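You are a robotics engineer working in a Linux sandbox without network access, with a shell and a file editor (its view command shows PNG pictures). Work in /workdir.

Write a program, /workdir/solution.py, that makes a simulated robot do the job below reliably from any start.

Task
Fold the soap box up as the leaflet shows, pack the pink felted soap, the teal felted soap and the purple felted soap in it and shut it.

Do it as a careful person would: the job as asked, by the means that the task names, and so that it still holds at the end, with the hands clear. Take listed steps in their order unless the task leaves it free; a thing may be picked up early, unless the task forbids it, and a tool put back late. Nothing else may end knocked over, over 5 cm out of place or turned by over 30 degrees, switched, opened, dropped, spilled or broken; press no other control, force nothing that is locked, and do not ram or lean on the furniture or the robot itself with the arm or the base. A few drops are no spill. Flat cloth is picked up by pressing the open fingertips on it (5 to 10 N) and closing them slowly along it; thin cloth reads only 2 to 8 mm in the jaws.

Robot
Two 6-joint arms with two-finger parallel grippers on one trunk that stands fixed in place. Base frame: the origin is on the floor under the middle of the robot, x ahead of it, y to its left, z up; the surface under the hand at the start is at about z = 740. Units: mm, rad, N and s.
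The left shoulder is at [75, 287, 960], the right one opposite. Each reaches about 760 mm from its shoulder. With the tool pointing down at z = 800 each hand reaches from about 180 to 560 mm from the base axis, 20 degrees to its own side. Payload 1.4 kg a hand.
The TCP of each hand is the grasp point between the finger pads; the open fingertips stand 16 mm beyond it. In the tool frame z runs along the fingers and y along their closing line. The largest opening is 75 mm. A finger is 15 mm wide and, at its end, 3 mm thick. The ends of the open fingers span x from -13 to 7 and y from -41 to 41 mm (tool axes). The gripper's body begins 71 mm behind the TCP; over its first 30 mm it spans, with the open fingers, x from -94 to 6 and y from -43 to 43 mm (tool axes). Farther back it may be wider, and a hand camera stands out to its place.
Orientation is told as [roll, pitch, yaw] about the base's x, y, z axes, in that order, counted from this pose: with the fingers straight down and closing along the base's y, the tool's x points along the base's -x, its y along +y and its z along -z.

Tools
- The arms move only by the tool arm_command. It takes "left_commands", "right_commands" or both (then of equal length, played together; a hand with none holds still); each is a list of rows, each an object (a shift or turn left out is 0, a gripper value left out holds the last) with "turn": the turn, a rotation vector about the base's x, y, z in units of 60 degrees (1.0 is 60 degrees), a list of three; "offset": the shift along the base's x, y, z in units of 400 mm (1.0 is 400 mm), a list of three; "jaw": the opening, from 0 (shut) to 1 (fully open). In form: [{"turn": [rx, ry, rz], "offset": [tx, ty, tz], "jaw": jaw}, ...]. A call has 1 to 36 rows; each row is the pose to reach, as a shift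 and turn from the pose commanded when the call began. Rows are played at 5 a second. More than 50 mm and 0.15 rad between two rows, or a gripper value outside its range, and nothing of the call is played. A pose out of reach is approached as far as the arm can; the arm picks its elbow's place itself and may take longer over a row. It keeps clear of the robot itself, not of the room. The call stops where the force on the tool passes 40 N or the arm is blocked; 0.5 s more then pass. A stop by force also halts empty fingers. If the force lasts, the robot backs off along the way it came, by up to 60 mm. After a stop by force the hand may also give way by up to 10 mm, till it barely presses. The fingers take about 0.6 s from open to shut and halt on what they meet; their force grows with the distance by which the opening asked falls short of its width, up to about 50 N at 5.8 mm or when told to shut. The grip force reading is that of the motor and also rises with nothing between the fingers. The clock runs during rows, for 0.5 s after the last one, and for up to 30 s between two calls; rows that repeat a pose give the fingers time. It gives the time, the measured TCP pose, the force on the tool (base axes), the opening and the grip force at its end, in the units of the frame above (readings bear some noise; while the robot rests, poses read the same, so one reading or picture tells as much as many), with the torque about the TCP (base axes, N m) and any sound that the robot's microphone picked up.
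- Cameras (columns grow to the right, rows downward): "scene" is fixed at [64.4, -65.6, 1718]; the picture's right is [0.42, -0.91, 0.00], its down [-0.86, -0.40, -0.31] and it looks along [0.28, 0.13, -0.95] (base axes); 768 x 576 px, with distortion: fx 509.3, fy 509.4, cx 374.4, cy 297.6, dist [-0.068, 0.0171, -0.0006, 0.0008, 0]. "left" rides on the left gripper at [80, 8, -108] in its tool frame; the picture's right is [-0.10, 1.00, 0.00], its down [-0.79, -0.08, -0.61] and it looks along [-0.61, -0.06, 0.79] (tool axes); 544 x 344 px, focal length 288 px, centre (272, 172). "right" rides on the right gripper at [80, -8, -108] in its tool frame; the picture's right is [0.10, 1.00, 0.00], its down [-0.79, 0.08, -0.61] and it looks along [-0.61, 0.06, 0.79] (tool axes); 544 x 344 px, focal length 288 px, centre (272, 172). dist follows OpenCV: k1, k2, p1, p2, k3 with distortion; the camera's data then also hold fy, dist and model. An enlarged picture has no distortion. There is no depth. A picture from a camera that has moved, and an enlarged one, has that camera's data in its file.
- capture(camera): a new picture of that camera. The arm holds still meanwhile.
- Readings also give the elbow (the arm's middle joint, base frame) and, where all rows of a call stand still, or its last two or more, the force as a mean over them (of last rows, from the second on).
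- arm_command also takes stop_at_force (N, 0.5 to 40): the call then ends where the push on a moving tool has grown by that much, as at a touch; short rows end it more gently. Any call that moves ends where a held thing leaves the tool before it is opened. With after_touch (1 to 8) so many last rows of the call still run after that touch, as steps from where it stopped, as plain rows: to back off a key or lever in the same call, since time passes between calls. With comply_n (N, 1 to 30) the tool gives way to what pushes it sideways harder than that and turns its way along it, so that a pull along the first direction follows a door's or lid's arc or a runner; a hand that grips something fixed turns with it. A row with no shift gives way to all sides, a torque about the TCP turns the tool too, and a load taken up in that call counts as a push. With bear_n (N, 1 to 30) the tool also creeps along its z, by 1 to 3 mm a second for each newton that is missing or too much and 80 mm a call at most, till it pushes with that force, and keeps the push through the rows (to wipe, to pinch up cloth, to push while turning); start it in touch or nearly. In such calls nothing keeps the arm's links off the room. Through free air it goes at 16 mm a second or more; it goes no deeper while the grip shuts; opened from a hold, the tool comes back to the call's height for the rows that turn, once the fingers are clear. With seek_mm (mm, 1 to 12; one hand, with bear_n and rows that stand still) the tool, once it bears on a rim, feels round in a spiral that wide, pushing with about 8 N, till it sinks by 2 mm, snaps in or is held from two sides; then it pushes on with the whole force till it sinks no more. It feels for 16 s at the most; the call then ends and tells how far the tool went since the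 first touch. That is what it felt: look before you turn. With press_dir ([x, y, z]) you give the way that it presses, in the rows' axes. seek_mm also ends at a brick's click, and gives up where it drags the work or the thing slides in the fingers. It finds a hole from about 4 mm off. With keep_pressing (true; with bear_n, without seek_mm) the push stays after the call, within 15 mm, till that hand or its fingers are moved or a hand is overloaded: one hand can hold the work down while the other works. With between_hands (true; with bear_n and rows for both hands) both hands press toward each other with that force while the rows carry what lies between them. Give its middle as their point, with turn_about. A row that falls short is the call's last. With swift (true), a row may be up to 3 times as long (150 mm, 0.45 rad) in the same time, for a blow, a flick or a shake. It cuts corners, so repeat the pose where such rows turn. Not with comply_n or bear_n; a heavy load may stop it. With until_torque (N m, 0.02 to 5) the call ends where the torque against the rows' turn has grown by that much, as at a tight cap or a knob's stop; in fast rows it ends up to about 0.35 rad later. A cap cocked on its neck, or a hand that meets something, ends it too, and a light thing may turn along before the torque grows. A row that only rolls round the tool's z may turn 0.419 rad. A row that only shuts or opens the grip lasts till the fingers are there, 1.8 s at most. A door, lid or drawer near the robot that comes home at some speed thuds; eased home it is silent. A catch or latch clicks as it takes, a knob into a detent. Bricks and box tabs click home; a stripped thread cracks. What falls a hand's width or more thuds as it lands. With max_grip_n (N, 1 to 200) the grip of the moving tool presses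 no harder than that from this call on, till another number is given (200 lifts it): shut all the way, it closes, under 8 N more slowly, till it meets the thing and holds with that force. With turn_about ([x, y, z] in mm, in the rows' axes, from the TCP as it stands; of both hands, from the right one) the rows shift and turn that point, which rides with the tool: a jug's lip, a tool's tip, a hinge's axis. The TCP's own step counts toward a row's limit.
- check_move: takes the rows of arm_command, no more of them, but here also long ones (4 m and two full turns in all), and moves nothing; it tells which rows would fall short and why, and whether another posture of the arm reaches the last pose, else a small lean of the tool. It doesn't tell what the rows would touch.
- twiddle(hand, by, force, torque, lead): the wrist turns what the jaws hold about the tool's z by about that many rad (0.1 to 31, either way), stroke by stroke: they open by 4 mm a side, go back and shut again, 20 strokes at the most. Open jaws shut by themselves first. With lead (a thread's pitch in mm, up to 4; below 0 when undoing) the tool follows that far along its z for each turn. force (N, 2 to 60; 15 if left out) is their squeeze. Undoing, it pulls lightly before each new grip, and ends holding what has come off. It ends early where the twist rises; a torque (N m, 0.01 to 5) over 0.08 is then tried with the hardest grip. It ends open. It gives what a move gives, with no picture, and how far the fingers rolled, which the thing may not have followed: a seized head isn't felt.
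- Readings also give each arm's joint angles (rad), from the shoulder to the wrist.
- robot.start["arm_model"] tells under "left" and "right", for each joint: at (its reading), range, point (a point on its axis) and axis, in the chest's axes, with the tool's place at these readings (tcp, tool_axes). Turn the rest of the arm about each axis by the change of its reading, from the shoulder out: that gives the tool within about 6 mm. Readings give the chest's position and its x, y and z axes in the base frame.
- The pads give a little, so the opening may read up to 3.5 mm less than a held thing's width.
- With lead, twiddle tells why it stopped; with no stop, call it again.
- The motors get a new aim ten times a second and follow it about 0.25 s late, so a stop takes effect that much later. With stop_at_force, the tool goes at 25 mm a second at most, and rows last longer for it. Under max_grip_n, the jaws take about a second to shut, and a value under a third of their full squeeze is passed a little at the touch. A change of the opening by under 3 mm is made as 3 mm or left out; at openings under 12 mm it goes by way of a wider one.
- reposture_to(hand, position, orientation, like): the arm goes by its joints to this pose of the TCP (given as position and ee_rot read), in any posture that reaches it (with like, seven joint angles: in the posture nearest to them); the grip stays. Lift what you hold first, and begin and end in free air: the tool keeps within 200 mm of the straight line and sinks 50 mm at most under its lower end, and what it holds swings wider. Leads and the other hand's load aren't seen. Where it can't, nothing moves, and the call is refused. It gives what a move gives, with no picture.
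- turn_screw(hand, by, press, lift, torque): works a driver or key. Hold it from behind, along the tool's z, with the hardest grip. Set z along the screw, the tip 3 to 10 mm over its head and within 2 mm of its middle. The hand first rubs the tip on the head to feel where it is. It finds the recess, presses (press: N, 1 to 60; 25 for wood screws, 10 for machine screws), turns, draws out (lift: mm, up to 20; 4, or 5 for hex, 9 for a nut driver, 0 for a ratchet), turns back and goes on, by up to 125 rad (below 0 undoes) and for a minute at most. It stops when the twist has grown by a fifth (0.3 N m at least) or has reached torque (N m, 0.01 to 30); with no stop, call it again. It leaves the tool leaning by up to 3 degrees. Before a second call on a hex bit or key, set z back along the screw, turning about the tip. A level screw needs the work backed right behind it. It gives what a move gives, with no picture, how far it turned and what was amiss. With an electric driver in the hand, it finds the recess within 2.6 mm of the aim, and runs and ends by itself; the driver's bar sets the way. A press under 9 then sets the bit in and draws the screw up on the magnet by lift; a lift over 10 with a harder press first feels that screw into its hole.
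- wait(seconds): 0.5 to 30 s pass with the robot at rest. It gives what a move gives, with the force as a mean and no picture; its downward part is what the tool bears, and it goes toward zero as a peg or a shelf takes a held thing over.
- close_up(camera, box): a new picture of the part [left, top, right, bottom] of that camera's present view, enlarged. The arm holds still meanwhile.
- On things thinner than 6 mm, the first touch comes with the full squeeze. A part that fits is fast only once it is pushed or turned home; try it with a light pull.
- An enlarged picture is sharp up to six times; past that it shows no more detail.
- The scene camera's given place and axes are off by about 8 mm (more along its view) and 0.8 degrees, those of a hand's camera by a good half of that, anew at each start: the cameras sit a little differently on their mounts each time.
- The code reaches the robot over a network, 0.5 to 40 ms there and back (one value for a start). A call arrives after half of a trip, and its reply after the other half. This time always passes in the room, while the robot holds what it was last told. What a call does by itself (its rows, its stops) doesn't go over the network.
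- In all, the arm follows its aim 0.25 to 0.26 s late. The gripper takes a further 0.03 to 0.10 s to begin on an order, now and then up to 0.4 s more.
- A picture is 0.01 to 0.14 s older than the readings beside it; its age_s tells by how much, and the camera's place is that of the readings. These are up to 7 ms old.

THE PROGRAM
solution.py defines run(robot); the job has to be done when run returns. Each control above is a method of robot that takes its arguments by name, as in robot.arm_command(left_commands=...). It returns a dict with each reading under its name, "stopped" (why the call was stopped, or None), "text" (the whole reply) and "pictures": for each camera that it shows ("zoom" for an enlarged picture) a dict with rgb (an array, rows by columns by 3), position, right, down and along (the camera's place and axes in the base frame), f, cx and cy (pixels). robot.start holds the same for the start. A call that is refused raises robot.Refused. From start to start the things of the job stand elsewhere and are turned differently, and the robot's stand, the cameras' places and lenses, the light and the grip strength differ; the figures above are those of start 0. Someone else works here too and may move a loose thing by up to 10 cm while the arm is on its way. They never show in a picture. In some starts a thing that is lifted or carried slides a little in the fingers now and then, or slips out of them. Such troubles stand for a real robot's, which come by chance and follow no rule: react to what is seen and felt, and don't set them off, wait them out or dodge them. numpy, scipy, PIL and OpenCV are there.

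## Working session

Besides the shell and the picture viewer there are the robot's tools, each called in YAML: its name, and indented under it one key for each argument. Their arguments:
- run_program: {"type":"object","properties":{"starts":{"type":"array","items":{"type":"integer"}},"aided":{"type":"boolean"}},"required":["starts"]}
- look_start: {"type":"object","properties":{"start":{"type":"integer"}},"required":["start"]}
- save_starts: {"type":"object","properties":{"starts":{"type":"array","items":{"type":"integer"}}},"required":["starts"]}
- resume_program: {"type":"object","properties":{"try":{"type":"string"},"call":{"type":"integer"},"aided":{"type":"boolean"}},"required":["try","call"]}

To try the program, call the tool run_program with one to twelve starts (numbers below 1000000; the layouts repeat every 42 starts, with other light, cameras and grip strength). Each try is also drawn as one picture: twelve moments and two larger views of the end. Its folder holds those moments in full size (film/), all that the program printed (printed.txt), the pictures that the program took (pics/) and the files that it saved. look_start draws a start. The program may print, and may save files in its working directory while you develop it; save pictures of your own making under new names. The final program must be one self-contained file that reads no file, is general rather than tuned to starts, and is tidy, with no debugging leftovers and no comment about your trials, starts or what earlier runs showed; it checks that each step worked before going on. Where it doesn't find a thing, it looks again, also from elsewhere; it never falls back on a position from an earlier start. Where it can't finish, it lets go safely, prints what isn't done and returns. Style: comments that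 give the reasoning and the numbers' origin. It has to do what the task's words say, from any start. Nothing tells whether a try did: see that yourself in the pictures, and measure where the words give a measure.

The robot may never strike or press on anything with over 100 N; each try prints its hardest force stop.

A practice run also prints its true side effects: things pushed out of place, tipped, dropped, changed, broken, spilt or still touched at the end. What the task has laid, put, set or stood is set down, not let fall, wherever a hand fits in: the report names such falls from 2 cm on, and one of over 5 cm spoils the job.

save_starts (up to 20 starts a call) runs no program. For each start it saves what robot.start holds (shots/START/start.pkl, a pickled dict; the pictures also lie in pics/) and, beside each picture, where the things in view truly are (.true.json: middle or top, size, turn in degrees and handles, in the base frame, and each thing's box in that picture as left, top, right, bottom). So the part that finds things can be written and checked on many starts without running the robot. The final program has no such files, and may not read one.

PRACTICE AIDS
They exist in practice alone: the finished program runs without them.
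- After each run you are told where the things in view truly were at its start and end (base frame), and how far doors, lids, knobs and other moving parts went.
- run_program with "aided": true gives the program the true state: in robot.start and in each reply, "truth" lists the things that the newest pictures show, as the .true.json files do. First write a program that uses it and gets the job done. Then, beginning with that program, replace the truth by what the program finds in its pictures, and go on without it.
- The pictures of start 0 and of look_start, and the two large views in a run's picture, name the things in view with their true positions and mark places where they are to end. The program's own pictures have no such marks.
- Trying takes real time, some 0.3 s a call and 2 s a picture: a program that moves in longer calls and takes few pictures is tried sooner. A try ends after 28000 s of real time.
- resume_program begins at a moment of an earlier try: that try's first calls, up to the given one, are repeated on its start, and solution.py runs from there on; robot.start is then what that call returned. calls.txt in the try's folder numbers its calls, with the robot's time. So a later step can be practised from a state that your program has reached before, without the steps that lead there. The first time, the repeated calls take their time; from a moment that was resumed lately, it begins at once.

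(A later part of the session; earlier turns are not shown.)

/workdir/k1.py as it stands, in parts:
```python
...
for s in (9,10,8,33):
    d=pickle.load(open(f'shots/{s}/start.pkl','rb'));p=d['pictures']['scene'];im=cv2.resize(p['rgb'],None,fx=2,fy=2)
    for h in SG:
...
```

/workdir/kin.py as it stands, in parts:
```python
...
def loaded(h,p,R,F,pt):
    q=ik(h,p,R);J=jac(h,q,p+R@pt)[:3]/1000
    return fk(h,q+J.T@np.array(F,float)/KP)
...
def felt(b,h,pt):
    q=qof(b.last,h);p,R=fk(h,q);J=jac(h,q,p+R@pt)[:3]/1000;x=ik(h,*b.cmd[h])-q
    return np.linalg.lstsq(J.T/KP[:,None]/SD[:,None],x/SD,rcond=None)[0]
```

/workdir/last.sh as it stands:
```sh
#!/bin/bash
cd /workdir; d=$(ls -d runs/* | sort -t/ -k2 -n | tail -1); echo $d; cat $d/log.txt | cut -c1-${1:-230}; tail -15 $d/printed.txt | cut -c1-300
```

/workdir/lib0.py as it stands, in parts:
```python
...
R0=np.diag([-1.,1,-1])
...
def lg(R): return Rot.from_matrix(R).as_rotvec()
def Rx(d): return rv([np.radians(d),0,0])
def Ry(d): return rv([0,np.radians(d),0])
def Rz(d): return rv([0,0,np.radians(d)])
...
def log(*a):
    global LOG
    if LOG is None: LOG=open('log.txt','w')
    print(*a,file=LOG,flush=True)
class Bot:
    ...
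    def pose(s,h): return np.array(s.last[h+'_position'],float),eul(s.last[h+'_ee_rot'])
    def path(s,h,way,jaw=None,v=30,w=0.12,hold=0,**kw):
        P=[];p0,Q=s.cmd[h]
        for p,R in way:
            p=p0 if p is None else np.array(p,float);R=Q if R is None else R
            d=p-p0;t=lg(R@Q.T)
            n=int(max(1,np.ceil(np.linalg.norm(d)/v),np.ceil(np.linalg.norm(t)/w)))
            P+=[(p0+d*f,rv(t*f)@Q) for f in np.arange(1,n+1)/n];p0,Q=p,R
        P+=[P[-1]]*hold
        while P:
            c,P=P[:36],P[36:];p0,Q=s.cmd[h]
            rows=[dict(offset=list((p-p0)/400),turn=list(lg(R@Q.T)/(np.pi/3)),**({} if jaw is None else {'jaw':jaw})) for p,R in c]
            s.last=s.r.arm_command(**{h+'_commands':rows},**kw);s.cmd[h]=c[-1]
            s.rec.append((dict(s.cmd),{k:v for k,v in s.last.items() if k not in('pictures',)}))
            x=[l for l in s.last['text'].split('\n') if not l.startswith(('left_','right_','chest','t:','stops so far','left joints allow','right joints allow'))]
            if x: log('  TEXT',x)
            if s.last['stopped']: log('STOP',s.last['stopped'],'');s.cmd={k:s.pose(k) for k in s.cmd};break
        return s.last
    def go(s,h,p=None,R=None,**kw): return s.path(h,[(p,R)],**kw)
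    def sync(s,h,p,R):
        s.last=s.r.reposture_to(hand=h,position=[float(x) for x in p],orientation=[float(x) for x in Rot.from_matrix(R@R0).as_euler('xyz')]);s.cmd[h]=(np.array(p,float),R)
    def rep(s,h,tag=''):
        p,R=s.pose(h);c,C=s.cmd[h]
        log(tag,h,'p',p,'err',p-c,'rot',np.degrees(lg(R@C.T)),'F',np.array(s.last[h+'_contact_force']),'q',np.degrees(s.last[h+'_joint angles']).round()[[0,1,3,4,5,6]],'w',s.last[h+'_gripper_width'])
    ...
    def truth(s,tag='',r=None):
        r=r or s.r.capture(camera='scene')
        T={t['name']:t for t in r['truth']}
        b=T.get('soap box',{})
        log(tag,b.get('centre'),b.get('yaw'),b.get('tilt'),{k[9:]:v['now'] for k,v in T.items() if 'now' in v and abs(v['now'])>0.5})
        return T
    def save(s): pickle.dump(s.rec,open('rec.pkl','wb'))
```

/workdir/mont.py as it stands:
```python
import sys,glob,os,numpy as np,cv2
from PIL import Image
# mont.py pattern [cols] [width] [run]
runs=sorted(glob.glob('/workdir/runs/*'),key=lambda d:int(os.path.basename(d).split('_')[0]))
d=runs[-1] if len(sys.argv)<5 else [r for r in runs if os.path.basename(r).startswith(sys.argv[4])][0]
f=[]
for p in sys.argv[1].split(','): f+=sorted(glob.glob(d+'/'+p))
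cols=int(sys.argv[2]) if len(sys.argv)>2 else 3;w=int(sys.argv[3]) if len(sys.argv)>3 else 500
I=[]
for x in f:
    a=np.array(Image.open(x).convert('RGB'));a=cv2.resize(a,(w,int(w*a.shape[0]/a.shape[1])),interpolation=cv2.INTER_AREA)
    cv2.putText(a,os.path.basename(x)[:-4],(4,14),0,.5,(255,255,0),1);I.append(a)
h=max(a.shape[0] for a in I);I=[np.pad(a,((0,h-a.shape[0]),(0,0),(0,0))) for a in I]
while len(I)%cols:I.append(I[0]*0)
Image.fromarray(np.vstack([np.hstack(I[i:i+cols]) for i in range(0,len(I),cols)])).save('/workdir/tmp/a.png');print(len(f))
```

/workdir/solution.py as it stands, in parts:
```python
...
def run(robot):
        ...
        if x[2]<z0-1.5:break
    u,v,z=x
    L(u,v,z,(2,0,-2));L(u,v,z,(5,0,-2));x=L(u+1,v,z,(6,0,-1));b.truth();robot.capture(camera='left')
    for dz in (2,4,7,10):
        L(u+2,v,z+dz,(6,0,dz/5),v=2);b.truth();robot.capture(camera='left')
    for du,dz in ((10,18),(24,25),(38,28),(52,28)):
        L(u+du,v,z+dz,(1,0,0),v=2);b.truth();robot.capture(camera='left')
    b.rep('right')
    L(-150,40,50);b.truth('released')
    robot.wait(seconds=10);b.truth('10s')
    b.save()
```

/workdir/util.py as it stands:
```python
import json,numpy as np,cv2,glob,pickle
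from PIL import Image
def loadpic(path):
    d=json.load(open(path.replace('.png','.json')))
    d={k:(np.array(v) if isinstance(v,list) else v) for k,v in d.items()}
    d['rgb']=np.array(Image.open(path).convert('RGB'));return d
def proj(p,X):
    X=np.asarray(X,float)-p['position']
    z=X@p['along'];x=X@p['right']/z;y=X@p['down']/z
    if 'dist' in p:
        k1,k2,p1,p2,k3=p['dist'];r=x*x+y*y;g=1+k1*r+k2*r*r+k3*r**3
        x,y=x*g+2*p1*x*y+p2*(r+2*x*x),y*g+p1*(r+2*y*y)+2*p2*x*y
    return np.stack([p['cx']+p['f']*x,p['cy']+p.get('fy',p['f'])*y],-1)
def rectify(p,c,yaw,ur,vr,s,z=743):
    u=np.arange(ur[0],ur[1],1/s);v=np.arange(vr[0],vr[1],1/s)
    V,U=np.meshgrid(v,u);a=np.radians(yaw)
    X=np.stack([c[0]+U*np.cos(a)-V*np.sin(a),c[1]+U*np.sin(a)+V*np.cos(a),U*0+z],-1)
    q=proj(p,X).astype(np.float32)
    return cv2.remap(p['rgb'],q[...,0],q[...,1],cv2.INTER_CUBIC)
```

View /workdir/tmp/a.png

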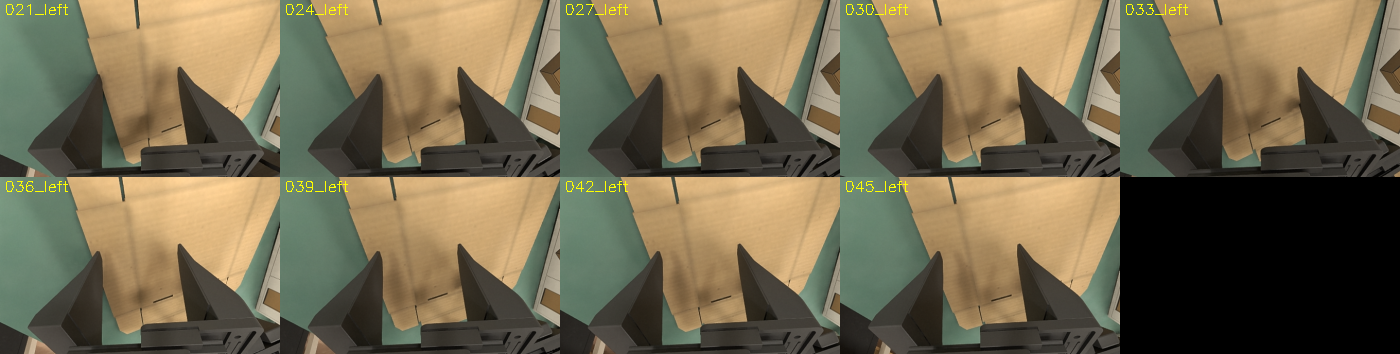

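```bash
cd /workdir; cat > k4.py <<'E'
from util import *
ims=[]
for s in range(42):
    d=pickle.load(open(f'shots/{s}/start.pkl','rb'));p=d['pictures']['scene']
    im=rectify(p,[0,0],0,(50,900),(-600,700),0.22,740)[::-1,::-1].copy()
    for x in range(100,900,100): cv2.line(im,(0,int((900-x)*.22)),(6,int((900-x)*.22)),(255,255,0),1)
    cv2.putText(im,str(s),(8,14),0,.5,(255,255,255),1);ims.append(im)
Image.fromarray(np.vstack([np.hstack(ims[i:i+6]) for i in range(0,42,6)])).save('tmp/a.png')
E
python3 k4.py
```

```text
(no output)
```

View /workdir/tmp/a.png

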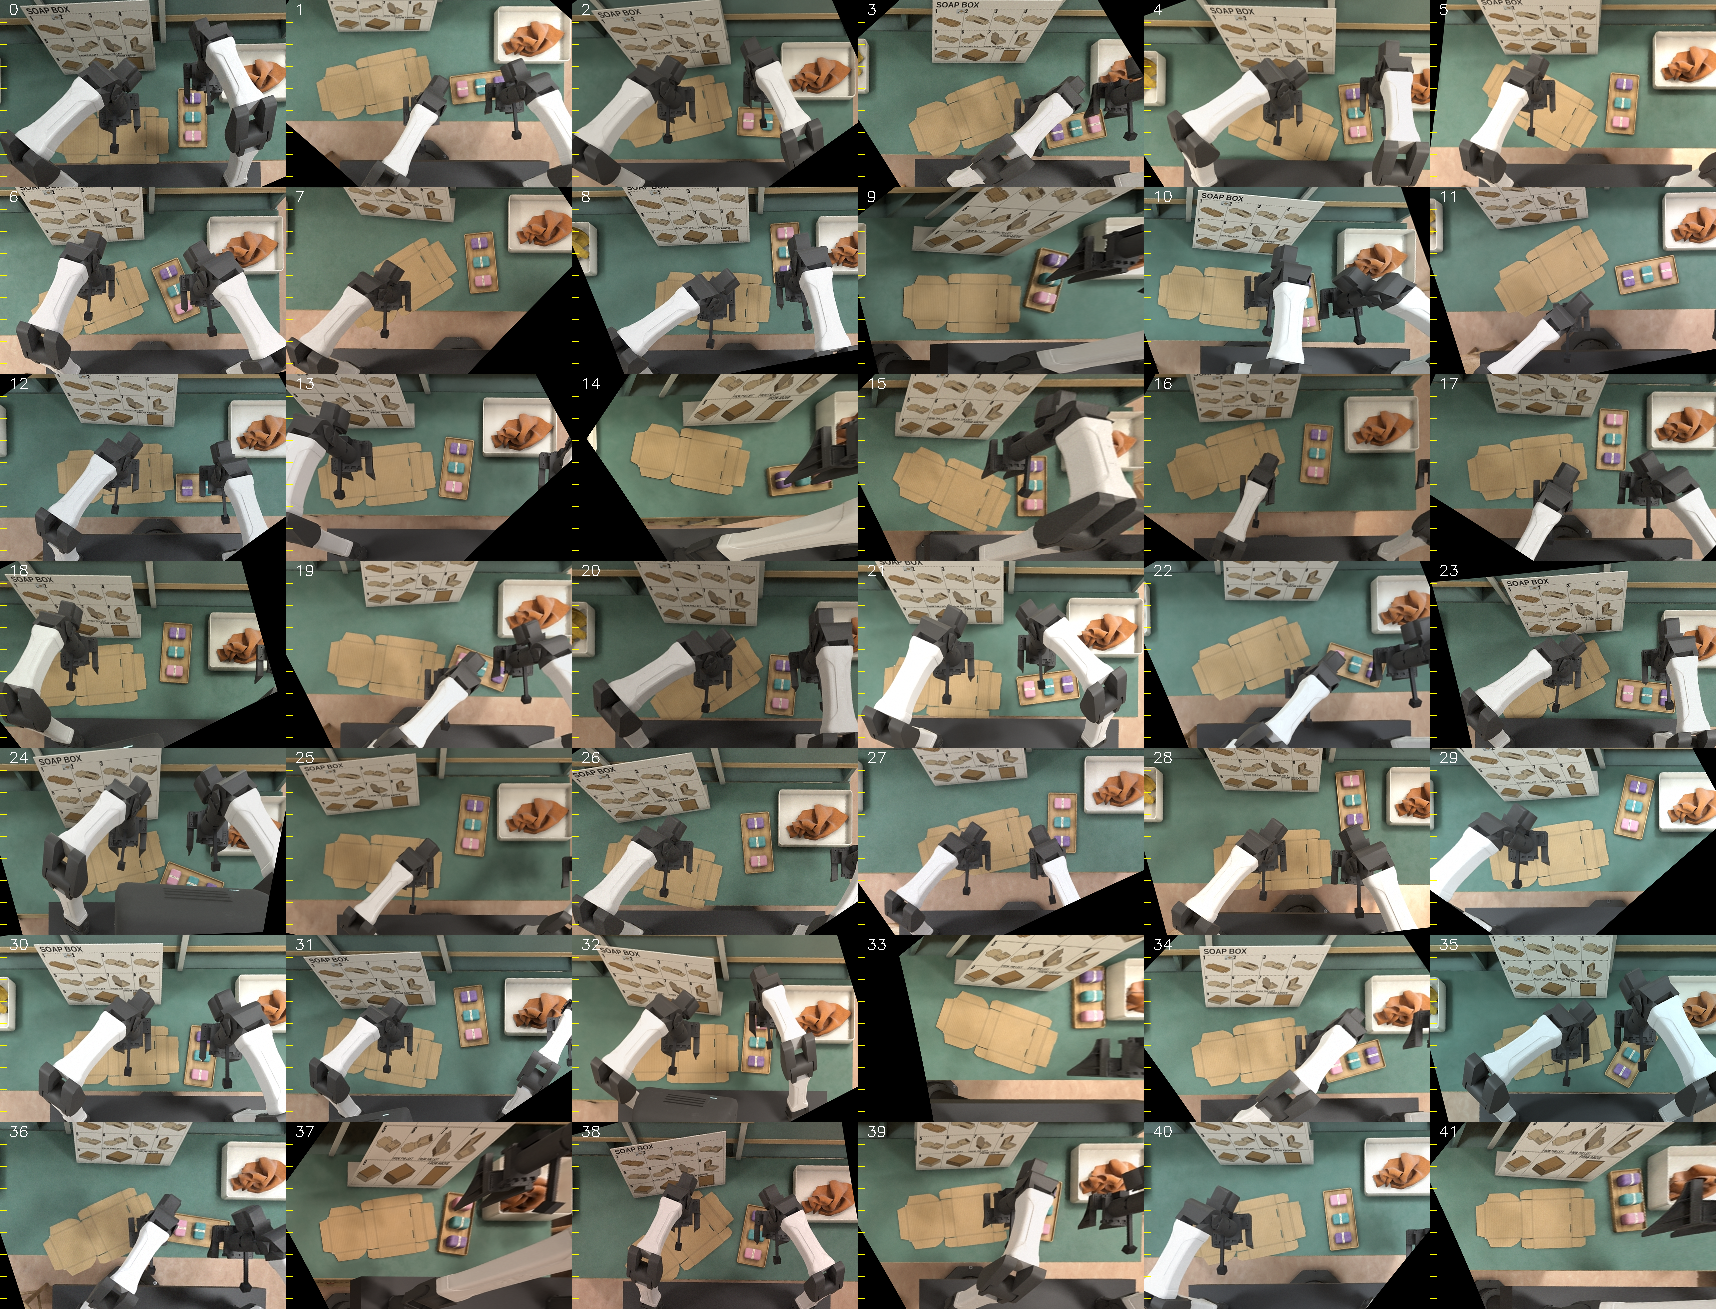

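```bash
cd /workdir; cat > e5.py <<'E'
import sys;sys.path.insert(0,'/workdir')
from lib0 import *;from kin import *
def run(robot):
    b=Bot(robot)
    T={t['name']:t for t in robot.start['truth']};c=np.array(T['soap box']['centre']);c[2]=740;B=Rz(T['soap box']['yaw'])
    W=lambda u,v,z:c+B@np.array([u,v,z])
    b.sync('left',[330,300,950],R0)
    Rr=B@Rx(35)@Rz(90)@R0;pr=np.array([0,0,16])
    b.sync('right',W(20,-50,120),Rr)
    b.go('right',W(20,-50,20)-Rr@pr)
    b.go('right',W(20,-50,3)-Rr@pr,v=5)
    b.go('right',*loaded('right',W(20,-50,3)-Rr@pr,Rr,[0,0,-6],pr),v=5);b.rep('right')
    Rr=Rx(35)@Rz(90)@R0
    b.go('right',*loaded('right',W(20,-50,3)+[-75,0,0]-Rr@pr,Rr,[0,0,-6],pr),v=5);b.rep('right');b.truth()
    b.go('right',*loaded('right',W(20,-50,3)+[-75,0,0]-Rr@pr,Rr,[0,0,-15],pr),v=5);b.rep('right');T=b.truth()
    c=np.array(T['soap box']['centre']);c[2]=740;B=Rz(T['soap box']['yaw'])
    t=35;pt=np.array([-3,-38,16])
    Rl=B@Ry(-t)@Rz(-90)@R0;tp=Rl@pt
    def L(u,v_,z,F=(0,0,0),**kw):
        b.go('left',*loaded('left',W(u,v_,z)-tp,Rl,B@F,pt),**kw)
        p,R=b.pose('left');x=B.T@(p+R@pt-c);log(np.array([u,v_,z]),F,'tip',x,'F',B.T@felt(b,'left',pt),'rot',np.degrees(lg(R@Rl.T)));return x
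    b.sync('left',W(-150,70,80)-tp,Rl)
    L(-150,70,-20);L(-125,70,-20);robot.capture(camera='left')
    for u,z in((-125,-10),(-125,0),(-125,10),(-122,20),(-115,25),(-105,28)):
        L(u,70,z,v=3);b.truth();robot.capture(camera='left')
    L(-130,70,10);b.truth('released');robot.capture(camera='left')
    L(-115,70,20)
    for u,z in((-100,25),(-85,28),(-70,28)):
        L(u,70,z,v=3);b.truth();robot.capture(camera='left')
    L(-135,70,15);b.truth('released');robot.capture(camera='left')
    robot.wait(seconds=10);b.truth('10s')
    b.save()
E
cp e5.py solution.py
```

```text
(no output)
```

run_program:
  starts: [27]
  aided: true

```text
start 27: the program ran to its end; ended at 44 s after 49 calls; force stops 0; side effects: soap box is still touched; picture: runs/012_start27/film.png
truly, at the start (base frame, mm): soap box middle [475.0, 64.0, 741.0], turned 13.0 degrees; pink felted soap middle [642.0, -252.0, 755.0], turned 89.0 degrees; soap box inside top [475.0, 66.0, 743.0], turned 13.0 degrees; teal felted soap middle [557.0, -249.0, 755.0], turned 89.0 degrees; purple felted soap middle [472.0, -247.0, 755.0], turned 89.0 degrees; soap box left side middle [368.0, 40.0, 741.0], turned to 0.0 degrees (shut 90.0, open 0.0); soap box left back ear middle [344.0, 147.0, 741.0], turned to 0.0 degrees (shut 90.0, open 0.0); soap box back wall middle [451.0, 172.0, 741.0], turned to -0.0 degrees (shut 90.0, open 0.0); soap box left front ear middle [392.0, -69.0, 741.0], turned to -0.0 degrees (shut 90.0, open 0.0); soap box left lid wing middle [330.0, 256.0, 741.0], turned to 0.0 degrees (shut 90.0, open 0.0); soap box lid middle [428.0, 274.0, 741.0], turned to -0.0 degrees (shut 90.0, open 0.0); soap box front wall middle [499.0, -43.0, 741.0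], turned to -0.0 degrees (shut 90.0, open 0.0); soap box wall top middle [505.0, -69.0, 741.0], turned to -0.0 degrees (shut 90.0, open 0.0); soap box inner wall middle [511.0, -95.0, 741.0], turned to 0.0 degrees (shut 90.0, open 0.0); soap box right side middle [583.0, 88.0, 741.0], turned to 0.0 degrees (shut 90.0, open 0.0); soap box right back ear middle [558.0, 195.0, 741.0], turned to 0.0 degrees (shut 90.0, open 0.0)
truly, at the end (base frame, mm): soap box middle [436.0, 69.0, 741.0], turned 7.0 degrees; pink felted soap middle [642.0, -252.0, 755.0], turned 89.0 degrees; soap box inside top [436.0, 70.0, 743.0], turned 7.0 degrees; teal felted soap middle [557.0, -249.0, 755.0], turned 89.0 degrees; purple felted soap middle [472.0, -247.0, 755.0], turned 89.0 degrees; soap box front wall middle [449.0, -41.0, 742.0], turned to 0.0 degrees (shut 90.0, open 0.0); soap box left back ear middle [314.0, 165.0, 742.0], turned to 0.0 degrees (shut 90.0, open 0.0); soap box wall top middle [452.0, -68.0, 742.0], turned to -0.0 degrees (shut 90.0, open 0.0); soap box left side middle [327.0, 56.0, 742.0], turned to 1.2 degrees (shut 90.0, open 0.0); soap box inner wall middle [455.0, -94.0, 742.0], turned to -0.0 degrees (shut 90.0, open 0.0); soap box right front ear middle [558.0, -30.0, 742.0], turned to 0.0 degrees (shut 90.0, open 0.0); soap box right side middle [546.0, 81.0, 742.0], turned to 0.0 degrees (shut 90.0, open 0.0); soap box left front ear middle [340.0, -56.0, 742.0], turned to 0.0 degrees (shut 90.0, open 0.0); soap box back wall middle [423.0, 178.0, 741.0], turned to 0.0 degrees (shut 90.0, open 0.0); soap box left lid wing middle [311.0, 274.0, 742.0], turned to 0.0 degrees (shut 90.0, open 0.0); soap box lid middle [411.0, 282.0, 741.0], turned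 to -0.0 degrees (shut 90.0, open 0.0)
truly, parts that move: soap box left side turns from 90 (shut) to 0 (open) degrees: 0 at the start, 0 to 1.2 on the way, 1.2 at the end; soap box left back ear turns from 90 (shut) to 0 (open) degrees: 0 at the start, 0 to 0 on the way, 0 at the end; soap box back wall turns from 90 (shut) to 0 (open) degrees: -0 at the start, -0 to -0 on the way, 0 at the end; soap box left front ear turns from 90 (shut) to 0 (open) degrees: -0 at the start, -0 to -0 on the way, 0 at the end; soap box left lid wing turns from 90 (shut) to 0 (open) degrees: 0 at the start, 0 to 0 on the way, 0 at the end; soap box lid turns from 90 (shut) to 0 (open) degrees: -0 at the start, -0 to -0 on the way, -0 at the end; soap box front wall turns from 90 (shut) to 0 (open) degrees: -0 at the start, -0 to -0 on the way, 0 at the end; soap box wall top turns from 90 (shut) to 0 (open) degrees: -0 at the start, -0 to -0 on the way, -0 at the end
```

```bash
cd /workdir; ./last.sh; python3 mont.py 'pics/0[1-9]*_left.png' 4 330
```

```text
runs/012_start27
 right p [507.4  11.4 760.2] err [13.4 15.3 32.2] rot [ 4.  -2.8  0.1] F [-8.9 -4.4  6.7] q [ 29.  69.  48.  52.  57. -71.] w 74.9
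 right p [454.9   9.6 764. ] err [41.2 16.8 32. ] rot [ 5.2 -7.6 -0.3] F [7.  0.8 5.7] q [ 33.  48.  90.  17.  63. -51.] w 74.7
 [437.0, 69.0, 741.0] 7.0 0 {}
 right p [452.4   7.4 761. ] err [66.5 42.9 60.4] rot [ 11.1 -12.6  -0.3] F [ 1.6 -1.4 14.9] q [ 33.  48.  91.  16.  64. -50.] w 74.6
 [436.0, 69.0, 741.0] 7.0 0 {}
[-150   70  -20] (0, 0, 0) tip [-150.    66.6  -17.3] F [ 1.3 -0.2 -1. ] rot [-0.5  0.2  0.2]
[-125   70  -20] (0, 0, 0) tip [-125.5   70.   -19.1] F [ 1.3 -0.  -2.2] rot [ 0.2 -0.   0.2]
[-125   70  -10] (0, 0, 0) tip [-125.1   70.1  -12.4] F [ 0.2  0.3 -1.1] rot [ 0.2 -0.2  0. ]
 [436.0, 69.0, 741.0] 7.0 0 {}
[-125   70    0] (0, 0, 0) tip [-125.4   70.5   -3.4] F [-0.6  0.3  0.5] rot [ 0.1  0.  -0. ]
 [436.0, 69.0, 741.0] 7.0 0 {'left side': 0.8}
[-125   70   10] (0, 0, 0) tip [-127.1   71.8    5.9] F [-0.8  0.1  1.9] rot [ 0.2  0.5 -0.1]
 [436.0, 69.0, 741.0] 7.0 0 {'left side': 1.2}
[-122   70   20] (0, 0, 0) tip [-124.6   71.2   16.4] F [0.  0.3 0.1] rot [ 0.1  0.3 -0.1]
 [436.0, 69.0, 741.0] 7.0 0 {'left side': 1.2}
[-115   70   25] (0, 0, 0) tip [-117.5   72.4   21. ] F [ 0.2  0.4 -0.8] rot [ 0.5  0.2 -0. ]
 [436.0, 69.0, 741.0] 7.0 0 {'left side': 1.2}
[-105   70   28] (0, 0, 0) tip [-107.9   72.    25.7] F [ 0.8  0.3 -1.9] rot [ 0.4  0.  -0. ]
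 [436.0, 69.0, 741.0] 7.0 0 {'left side': 1.2}
[-130   70   10] (0, 0, 0) tip [-129.6   67.8   12.5] F [-0.1 -0.1  0.8] rot [-0.5  0.2 -0.2]
released [436.0, 69.0, 741.0] 7.0 0 {'left side': 1.2}
[-115   70   20] (0, 0, 0) tip [-117.7   74.6   15. ] F [-1.   0.1  1.2] rot [ 0.6  0.4 -0. ]
[-100   70   25] (0, 0, 0) tip [-102.8   72.8   21.3] F [ 0.3  0.3 -1.1] rot [0.5 0.2 0.1]
 [436.0, 69.0, 741.0] 7.0 0 {'left side': 1.2}
[-85  70  28] (0, 0, 0) tip [-86.5  72.2  26.6] F [-0.3  0.1  0. ] rot [ 0.2 -0.1 -0. ]
 [436.0, 69.0, 741.0] 7.0 0 {'left side': 1.2}
[-70  70  28] (0, 0, 0) tip [-71.2  70.6  31. ] F [ 0.9  0.2 -2.1] rot [-0.2 -0.4  0.1]
 [436.0, 69.0, 741.0] 7.0 0 {'left side': 1.2}
[-135   70   15] (0, 0, 0) tip [-135.7   69.5   13.2] F [-0.6  0.2  1.5] rot [-0.2  0.4 -0.3]
released [436.0, 69.0, 741.0] 7.0 0 {'left side': 1.2}
10s [436.0, 69.0, 741.0] 7.0 0 {'left side': 1.2}
12
```

View /workdir/tmp/a.png

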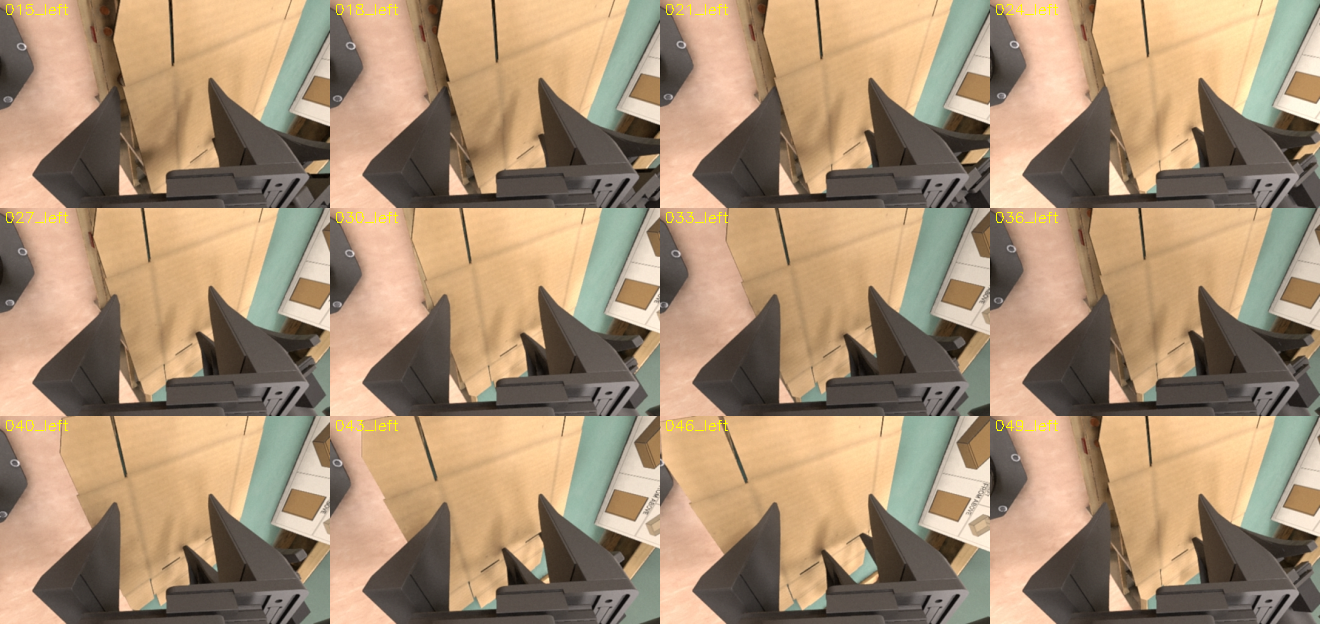

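```bash
cd /workdir; python3 - <<'E'
s=open('e5.py').read()
s=s.replace("[-75,0,0]","[-110,0,0]").replace("Rr=Rx(35)@Rz(90)@R0","Rr=Rx(35)@Rz(90)@R0")
a=s.index("    L(-150,70,-20)")
s=s[:a]+'''    L(-155,70,-25);L(-108,70,-25);robot.capture(camera='left')
    for u,z in((-108,-10),(-108,0),(-108,10),(-103,18)):
        L(u,70,z,v=3);b.truth();robot.capture(camera='left')
    L(-120,70,0);b.truth('released');robot.capture(camera='left')
    L(-103,70,18)
    for u,z in((-92,25),(-80,28),(-68,28)):
        L(u,70,z,v=3);b.truth();robot.capture(camera='left')
    L(-135,70,15);b.truth('released');robot.capture(camera='left')
    L(-68,70,28)
    for u,z in((-55,28),(-45,25)):
        L(u,70,z,v=3);b.truth();robot.capture(camera='left')
    L(-135,70,25);b.truth('released');robot.capture(camera='left')
    robot.wait(seconds=10);b.truth('10s')
    b.save()
'''
open('e5.py','w').write(s)
E
cp e5.py solution.py
```

```text
(no output)
```

run_program:
  starts: [27]
  aided: true

```text
start 27: the program ran to its end; ended at 47 s after 53 calls; force stops 0; side effects: soap box is still touched; picture: runs/013_start27/film.png
truly, at the start (base frame, mm): soap box middle [475.0, 64.0, 741.0], turned 13.0 degrees; pink felted soap middle [642.0, -252.0, 755.0], turned 89.0 degrees; soap box inside top [475.0, 66.0, 743.0], turned 13.0 degrees; teal felted soap middle [557.0, -249.0, 755.0], turned 89.0 degrees; purple felted soap middle [472.0, -247.0, 755.0], turned 89.0 degrees; soap box left side middle [368.0, 40.0, 741.0], turned to 0.0 degrees (shut 90.0, open 0.0); soap box left back ear middle [344.0, 147.0, 741.0], turned to 0.0 degrees (shut 90.0, open 0.0); soap box back wall middle [451.0, 172.0, 741.0], turned to -0.0 degrees (shut 90.0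, open 0.0); soap box left front ear middle [392.0, -69.0, 741.0], turned to -0.0 degrees (shut 90.0, open 0.0); soap box left lid wing middle [330.0, 256.0, 741.0], turned to 0.0 degrees (shut 90.0, open 0.0); soap box lid middle [428.0, 274.0, 741.0], turned to -0.0 degrees (shut 90.0, open 0.0); soap box front wall middle [499.0, -43.0, 741.0], turned to -0.0 degrees (shut 90.0, open 0.0); soap box wall top middle [505.0, -69.0, 741.0], turned to -0.0 degrees (shut 90.0, open 0.0); soap box inner wall middle [511.0, -95.0, 741.0], turned to 0.0 degrees (shut 90.0, open 0.0); soap box right side middle [583.0, 88.0, 741.0], turned to 0.0 degrees (shut 90.0, open 0.0); soap box right back ear middle [558.0, 195.0, 741.0], turned to 0.0 degrees (shut 90.0, open 0.0)
truly, at the end (base frame, mm): soap box middle [419.0, 67.0, 742.0], turned -5.0 degrees; pink felted soap middle [642.0, -252.0, 755.0], turned 89.0 degrees; soap box inside top [419.0, 68.0, 743.0], turned -5.0 degrees; teal felted soap middle [557.0, -249.0, 755.0], turned 89.0 degrees; purple felted soap middle [472.0, -247.0, 755.0], turned 89.0 degrees; soap box front wall middle [409.0, -43.0, 742.0], turned to 1.1 degrees (shut 90.0, open 0.0); soap box wall top middle [406.0, -70.0, 742.0], turned to 0.0 degrees (shut 90.0, open 0.0); soap box left side middle [309.0, 77.0, 741.0], turned to -0.4 degrees (shut 90.0, open 0.0); soap box left back ear middle [320.0, 186.0, 741.0], turned to 0.0 degrees (shut 90.0, open 0.0); soap box inner wall middle [404.0, -96.0, 743.0], turned to -0.0 degrees (shut 90.0, open 0.0); soap box right front ear middle [518.0, -56.0, 742.0], turned to 1.3 degrees (shut 90.0, open 0.0); soap box right side middle [529.0, 56.0, 742.0], turned to 0.0 degrees (shut 90.0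, open 0.0); soap box left front ear middle [299.0, -35.0, 741.0], turned to 0.0 degrees (shut 90.0, open 0.0); soap box back wall middle [429.0, 176.0, 742.0], turned to 0.5 degrees (shut 90.0, open 0.0); soap box left lid wing middle [340.0, 293.0, 742.0], turned to 0.0 degrees (shut 90.0, open 0.0); soap box right back ear middle [539.0, 166.0, 742.0], turned to 0.0 degrees (shut 90.0, open 0.0)
truly, parts that move: soap box left side turns from 90 (shut) to 0 (open) degrees: 0 at the start, -0.4 to 13.3 on the way, -0.4 at the end; soap box left back ear turns from 90 (shut) to 0 (open) degrees: 0 at the start, 0 to 0 on the way, 0 at the end; soap box back wall turns from 90 (shut) to 0 (open) degrees: -0 at the start, -1.4 to 0.5 on the way, 0.5 at the end; soap box left front ear turns from 90 (shut) to 0 (open) degrees: -0 at the start, -0 to -0 on the way, 0 at the end; soap box left lid wing turns from 90 (shut) to 0 (open) degrees: 0 at the start, 0 to 0 on the way, 0 at the end; soap box lid turns from 90 (shut) to 0 (open) degrees: -0 at the start, -0.7 to 0.2 on the way, -0.7 at the end; soap box front wall turns from 90 (shut) to 0 (open) degrees: -0 at the start, -0 to 1.8 on the way, 1.1 at the end; soap box wall top turns from 90 (shut) to 0 (open) degrees: -0 at the start, -0 to -0 on the way, 0 at the end
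```

```bash
cd /workdir; ./last.sh; python3 mont.py 'pics/0[1-9]*_left.png' 5 280
```

```text
runs/013_start27
 right p [507.8  11.1 760.6] err [13.8 15.  32.6] rot [ 4.1 -2.9  0.1] F [3.5 0.4 6.8] q [ 29.  69.  48.  52.  56. -71.] w 74.9
 right p [419.   11.3 763.9] err [39.7 19.2 29.9] rot [ 5.6 -7.5 -0.6] F [6.2 1.1 4.9] q [ 36.  43. 101.  10.  64. -48.] w 74.7
 [409.0, 70.0, 741.0] 3.0 0 {}
 right p [417.4   8.8 761.3] err [64.7 46.  55.9] rot [ 11.7 -12.3  -0.6] F [ 6.2 -0.7 14.5] q [ 36.  43. 101.   9.  65. -47.] w 74.6
 [409.0, 70.0, 741.0] 3.0 0 {}
[-155   70  -25] (0, 0, 0) tip [-154.4   67.8  -23.1] F [-0.1 -0.3  1.2] rot [-0.4  0.1 -0.1]
[-108   70  -25] (0, 0, 0) tip [-110.5   73.1  -26.1] F [ 0.1 -0.1  0.5] rot [ 0.4  0.5 -0.1]
[-108   70  -10] (0, 0, 0) tip [-113.9   74.9  -16.5] F [-0.2 -0.   1.6] rot [ 0.8  1.4 -0.1]
 [409.0, 70.0, 741.0] 3.0 0 {'left side': 6.2}
[-108   70    0] (0, 0, 0) tip [-117.    76.5   -8.3] F [-0.3 -0.3  3.8] rot [ 1.   2.3 -0.2]
 [409.0, 70.0, 742.0] 3.0 0 {'left side': 9.8}
[-108   70   10] (0, 0, 0) tip [-120.8   78.1   -1.4] F [ 0.2 -0.3  4.4] rot [ 1.3  3.2 -0.3]
 [409.0, 70.0, 742.0] 3.0 0 {'left side': 11.3}
[-103   70   18] (0, 0, 0) tip [-121.8   79.     3.9] F [2.2 0.3 1.7] rot [ 1.4  4.2 -0.4]
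 [409.0, 70.0, 743.0] 3.0 1 {'front wall': 0.9, 'left side': 12.1, 'right front ear': 0.8, 'back wall': -1.2}
[-120   70    0] (0, 0, 0) tip [-126.    76.5   -2.4] F [ 0.4 -1.1  3.1] rot [ 1.1  2.2 -0.2]
released [409.0, 70.0, 741.0] 3.0 0 {'front wall': 0.9, 'left side': 3.3, 'right front ear': 0.8}
[-103   70   18] (0, 0, 0) tip [-124.    78.     4.6] F [ 3.7  0.6 -0.2] rot [ 1.2  4.6 -0.5]
[-92  70  25] (0, 0, 0) tip [-118.9   82.2    7.4] F [3.3 0.2 2.6] rot [ 1.7  6.  -0.6]
 [412.0, 70.0, 743.0] 1.0 1 {'front wall': 1.1, 'left side': 11.5, 'right front ear': 1.0, 'back wall': -1.3}
[-80  70  28] (0, 0, 0) tip [-111.7   86.9   10.1] F [ 4.6 -0.   0.5] rot [ 2.6  6.8 -0.5]
 [415.0, 69.0, 744.0] -2.0 2 {'front wall': 1.7, 'left side': 12.6, 'right front ear': 1.6, 'back wall': -1.4}
[-68  70  28] (0, 0, 0) tip [-102.8   91.3   10.7] F [ 4.8 -0.7  0.6] rot [ 3.4  7.5 -0.5]
 [420.0, 67.0, 744.0] -5.0 2 {'front wall': 1.8, 'left side': 13.3, 'right front ear': 1.7, 'back wall': -1.4}
[-135   70   15] (0, 0, 0) tip [-133.2   67.9   12.8] F [-1.4 -0.3  3.3] rot [ 0.1  0.5 -0.2]
released [419.0, 67.0, 742.0] -5.0 0 {'front wall': 1.1, 'right front ear': 1.3}
[-68  70  28] (0, 0, 0) tip [-70.7  70.7  31.7] F [ 2.4  0.4 -4.3] rot [-0.1 -0.4  0.2]
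[-55  70  28] (0, 0, 0) tip [-58.6  72.7  29.1] F [ 1.5  0.1 -2.6] rot [0.3 0.1 0.3]
 [419.0, 67.0, 742.0] -5.0 0 {'front wall': 1.1, 'right front ear': 1.3, 'lid': -0.7}
[-45  70  25] (0, 0, 0) tip [-48.4  73.3  25.7] F [ 0.9  0.  -1.8] rot [0.3 0.  0.2]
 [419.0, 67.0, 742.0] -5.0 0 {'front wall': 1.1, 'right front ear': 1.3, 'lid': -0.7}
[-135   70   25] (0, 0, 0) tip [-136.3   68.    22.7] F [ 0.5  0.7 -1. ] rot [-0.3  0.1 -0.2]
released [419.0, 67.0, 742.0] -5.0 0 {'front wall': 1.1, 'right front ear': 1.3}
10s [419.0, 67.0, 742.0] -5.0 0 {'front wall': 1.1, 'right front ear': 1.3}
13
```

View /workdir/tmp/a.png

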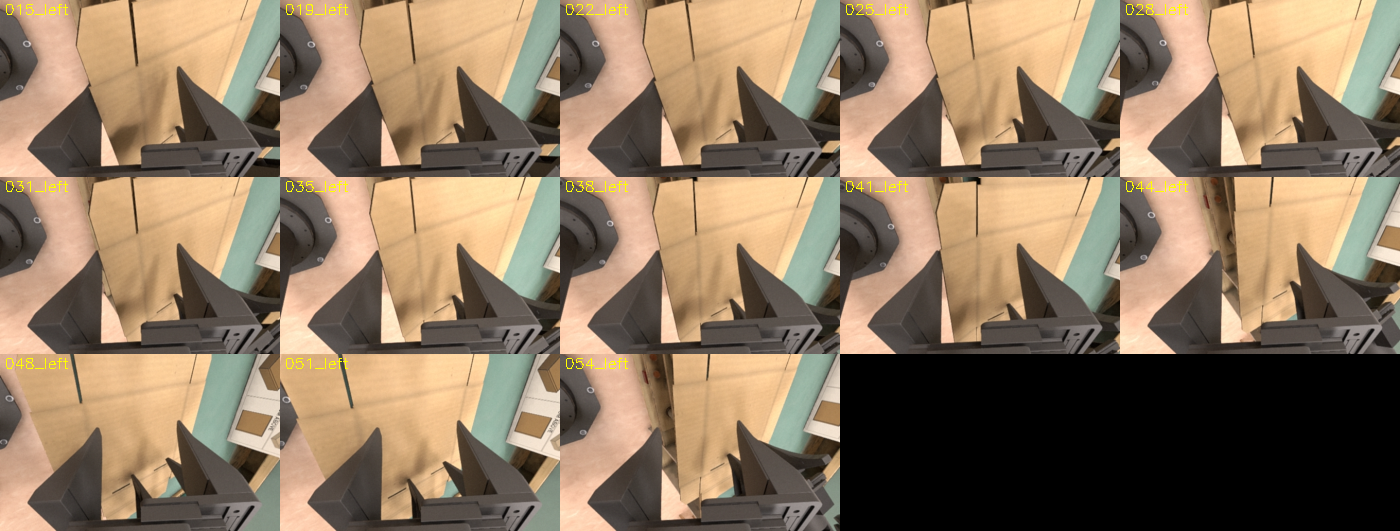

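```bash
cd /workdir; cat > e6.py <<'E'
import sys;sys.path.insert(0,'/workdir')
from lib0 import *;from kin import *
def run(robot):
    b=Bot(robot)
    T={t['name']:t for t in robot.start['truth']};c=np.array(T['soap box']['centre']);c[2]=740;B=Rz(T['soap box']['yaw'])
    W=lambda u,v,z:c+B@np.array([u,v,z])
    b.sync('left',W(-120,100,120),B@Rz(-90)@R0)
    Rr=B@Rx(45)@Rz(90)@R0;pr=np.array([0,0,16])
    b.sync('right',W(-20,-70,120),Rr)
    b.go('right',W(-20,-70,20)-Rr@pr)
    b.go('right',W(-20,-70,3)-Rr@pr,v=5)
    b.go('right',*loaded('right',W(-20,-70,3)-Rr@pr,Rr,[0,0,-18],pr),v=5);b.rep('right')
    for t,rho,psi in ((8,0,0),(8,-20,15),(8,-20,-15),(8,-40,0),(25,-25,20),(25,-25,-20),(8,12,-15),(45,-30,0)):
        pt=np.array([0,-38,16]);vv=65
        Rl=B@Rz(psi)@Ry(-t)@Rx(rho)@Rz(-90)@R0;tp=Rl@pt
        def P(u,v_,z,F=(0,0,0)): return loaded('left',W(u,v_,z)-tp,Rl,B@F,pt)
        def tip():
            p,R=b.pose('left');return B.T@(p+R@pt-c)
        b.go('left',*P(-130,vv,30));z0=None
        for u in range(-124,-160,-3):
            b.path('left',[P(u,vv,18),P(u,vv,-4)],v=6);x=tip()
            if z0 is None:z0=x[2]
            if x[2]<z0-1.6:break
        u,_,z=x
        b.path('left',[P(u,vv,z,(1,0,-3)),P(u,vv,z,(6,0,-4))],v=4);x1=tip();F1=B.T@felt(b,'left',pt)
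        b.go('left',*P(u,vv,z,(6,0,0)),v=1);x2=tip();F2=B.T@felt(b,'left',pt);b.truth()
        b.go('left',*P(u,vv,z+3,(6,0,2)),v=1);x3=tip();F3=B.T@felt(b,'left',pt)
        log((t,rho,psi),round(z0,1),x,x1,F1,x2,F2,x3,F3);T=b.truth()
        c=np.array(T['soap box']['centre']);c[2]=740
        b.go('left',*P(-130,vv,40))
        if T['soap box left side']['now']>.5: b.path('left',[P(-115,vv,30),P(-115,vv,2,(0,0,-3)),P(-115,vv,30)])
    b.save()
E
cp e6.py solution.py
```

```text
(no output)
```

run_program:
  starts: [14]
  aided: true

```text
start 14: the program ran to its end; ended at 240 s after 124 calls; force stops 0; side effects: soap box is still touched; picture: runs/014_start14/film.png
truly, at the start (base frame, mm): soap box middle [487.0, 94.0, 741.0], turned -12.0 degrees; pink felted soap middle [407.0, -402.0, 755.0], turned 6.0 degrees; soap box inside top [488.0, 96.0, 743.0], turned -12.0 degrees; teal felted soap middle [398.0, -317.0, 755.0], turned 6.0 degrees; purple felted soap middle [390.0, -232.0, 755.0], turned 6.0 degrees; soap tray middle [398.0, -317.0, 746.0], turned 6.0 degrees; soap box left front ear middle [356.0, 8.0, 741.0], turned to -0.0 degrees (shut 90.0, open 0.0); soap box left side middle [380.0, 118.0, 741.0], turned to 0.0 degrees (shut 90.0, open 0.0); soap box inner wall middle [452.0, -66.0, 741.0], turned to 0.0 degrees (shut 90.0, open 0.0); soap box wall top middle [458.0, -40.0, 741.0], turned to -0.0 degrees (shut 90.0, open 0.0); soap box left back ear middle [404.0, 225.0, 741.0], turned to 0.0 degrees (shut 90.0, open 0.0); soap box front wall middle [463.0, -14.0, 741.0], turned to -0.0 degrees (shut 90.0, open 0.0); soap box back wall middle [511.0, 202.0, 741.0], turned to -0.0 degrees (shut 90.0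, open 0.0); soap box right front ear middle [570.0, -39.0, 741.0], turned to -0.0 degrees (shut 90.0, open 0.0); soap box left lid wing middle [436.0, 329.0, 741.0], turned to 0.0 degrees (shut 90.0, open 0.0); soap box right side middle [595.0, 70.0, 741.0], turned to 0.0 degrees (shut 90.0, open 0.0)
truly, at the end (base frame, mm): soap box middle [502.0, 77.0, 741.0], turned -25.0 degrees; pink felted soap middle [407.0, -402.0, 755.0], turned 6.0 degrees; soap box inside top [502.0, 78.0, 743.0], turned -25.0 degrees; teal felted soap middle [398.0, -317.0, 755.0], turned 6.0 degrees; purple felted soap middle [390.0, -232.0, 755.0], turned 6.0 degrees; soap box front wall middle [455.0, -23.0, 742.0], turned to 0.0 degrees (shut 90.0, open 0.0); soap box wall top middle [444.0, -48.0, 742.0], turned to -0.0 degrees (shut 90.0, open 0.0); soap box left side middle [402.0, 123.0, 742.0], turned to 0.0 degrees (shut 90.0, open 0.0); soap box left back ear middle [449.0, 223.0, 742.0], turned to 0.0 degrees (shut 90.0, open 0.0); soap box inner wall middle [432.0, -72.0, 742.0], turned to -0.0 degrees (shut 90.0, open 0.0); soap box left front ear middle [354.0, 21.0, 742.0], turned to 0.0 degrees (shut 90.0, open 0.0); soap box right front ear middle [554.0, -72.0, 742.0], turned to 0.0 degrees (shut 90.0, open 0.0); soap box right side middle [602.0, 30.0, 742.0], turned to 0.0 degrees (shut 90.0, open 0.0); soap box back wall middle [548.0, 176.0, 742.0], turned to -0.0 degrees (shut 90.0, open 0.0); soap box left lid wing middle [504.0, 317.0, 742.0], turned to 0.0 degrees (shut 90.0, open 0.0); soap box lid middle [593.0, 272.0, 741.0], turned to 0.0 degrees (shut 90.0, open 0.0)
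truly, parts that move: soap box left front ear turns from 90 (shut) to 0 (open) degrees: -0 at the start, -0 to -0 on the way, 0 at the end; soap box left side turns from 90 (shut) to 0 (open) degrees: 0 at the start, 0 to 2.2 on the way, 0 at the end; soap box inner wall turns from 90 (shut) to 0 (open) degrees: 0 at the start, 0 to 0 on the way, -0 at the end; soap box wall top turns from 90 (shut) to 0 (open) degrees: -0 at the start, -0 to -0 on the way, -0 at the end; soap box left back ear turns from 90 (shut) to 0 (open) degrees: 0 at the start, 0 to 0 on the way, 0 at the end; soap box front wall turns from 90 (shut) to 0 (open) degrees: -0 at the start, -0 to -0 on the way, 0 at the end; soap box back wall turns from 90 (shut) to 0 (open) degrees: -0 at the start, -0 to -0 on the way, -0 at the end; soap box right front ear turns from 90 (shut) to 0 (open) degrees: -0 at the start, -0 to -0 on the way, 0 at the end
```

```bash
cd /workdir; ./last.sh
```

```text
runs/014_start14
 right p [447.9  19.4 759.5] err [71.  66.5 85.3] rot [ 16.5 -13.6   0.9] F [-0.5  0.8 19.6] q [ 32.  47. 100.  -1.  59. -34.] w 74.9
 [492.0, 90.0, 742.0] -16.0 0 {}
(8, 0, 0) 4.0 [-133.1   65.3    1.3] [-119.2   67.4    2.6] [ 4.1 -1.  -2.4] [-118.2   67.8    3.4] [ 3.9 -1.   0.4] [-117.4   68.2    5.1] [ 3.7 -1.3  2.7]
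 [493.0, 89.0, 742.0] -17.0 0 {'left side': 2.2}
 [494.0, 87.0, 741.0] -18.0 0 {}
(8, -20, 15) 5.7 [-126.9   65.3    3.4] [-124.1   66.6    3.8] [ 5.7 -0.3 -3.5] [-119.8   67.5    5.7] [ 5.5 -0.6 -0.6] [-77.8  64.3  17.5] [0.3 0.3 2.9]
 [495.0, 87.0, 741.0] -18.0 0 {}
 [495.0, 86.0, 741.0] -19.0 0 {}
(8, -20, -15) 5.0 [-129.5   65.6    2.7] [-124.3   67.6    3.3] [ 5.5 -0.4 -4.2] [-121.8   68.2    4. ] [ 5.2 -0.5 -0.4] [-120.5   68.8    5.1] [ 4.9 -0.6  2.3]
 [496.0, 85.0, 742.0] -20.0 0 {'left side': 1.0}
 [498.0, 83.0, 741.0] -21.0 0 {}
(8, -40, 0) 5.2 [-125.9   65.2    3.3] [-121.5   67.8    3.6] [ 5.6 -0.6 -4.5] [-118.7   68.5    4.6] [ 5.4 -0.7 -0.4] [-118.    67.7    5.1] [ 5.  -0.3  2.3]
 [498.0, 82.0, 741.0] -21.0 0 {}
 [498.0, 82.0, 741.0] -21.0 0 {}
(25, -25, 20) 6.5 [-153.4   64.9    6.9] [-119.    66.6   24. ] [ 2.3 -0.3 -3. ] [-104.7   65.4   32.5] [-1.6  0.1  3.6] [-96.2  63.6  42.2] [-2.   0.3  3.5]
 [498.0, 82.0, 741.0] -21.0 0 {}
 [498.0, 82.0, 741.0] -21.0 0 {}
(25, -25, -20) 6.3 [-147.2   64.1    4.6] [-100.7   69.9   19.1] [0.4 0.2 0.2] [-92.2  68.6  23.7] [-0.7  0.4  2.2] [-85.8  66.6  31.6] [-1.   0.5  2.3]
 [498.0, 82.0, 741.0] -21.0 0 {}
 [498.0, 82.0, 741.0] -21.0 0 {}
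(8, 12, -15) 3.5 [-151.6   66.3    3.2] [-129.6   61.2    5.2] [ 2.6 -1.3 -0.3] [-119.6   62.7   10.1] [ 1.7 -1.  -0.2] [-113.6   63.9   15.4] [ 0.8 -1.3  0.7]
 [498.0, 82.0, 741.0] -21.0 0 {}
 [502.0, 77.0, 741.0] -25.0 0 {}
(45, -30, 0) 8.8 [-153.7   63.9    8.5] [-129.1   72.8   21.8] [0.3 0.2 0. ] [-110.7   71.6   38.7] [-1.4  0.3  1.8] [-102.4   70.    51.7] [-0.9  0.3  1.3]
 [502.0, 77.0, 741.0] -25.0 0 {}
```

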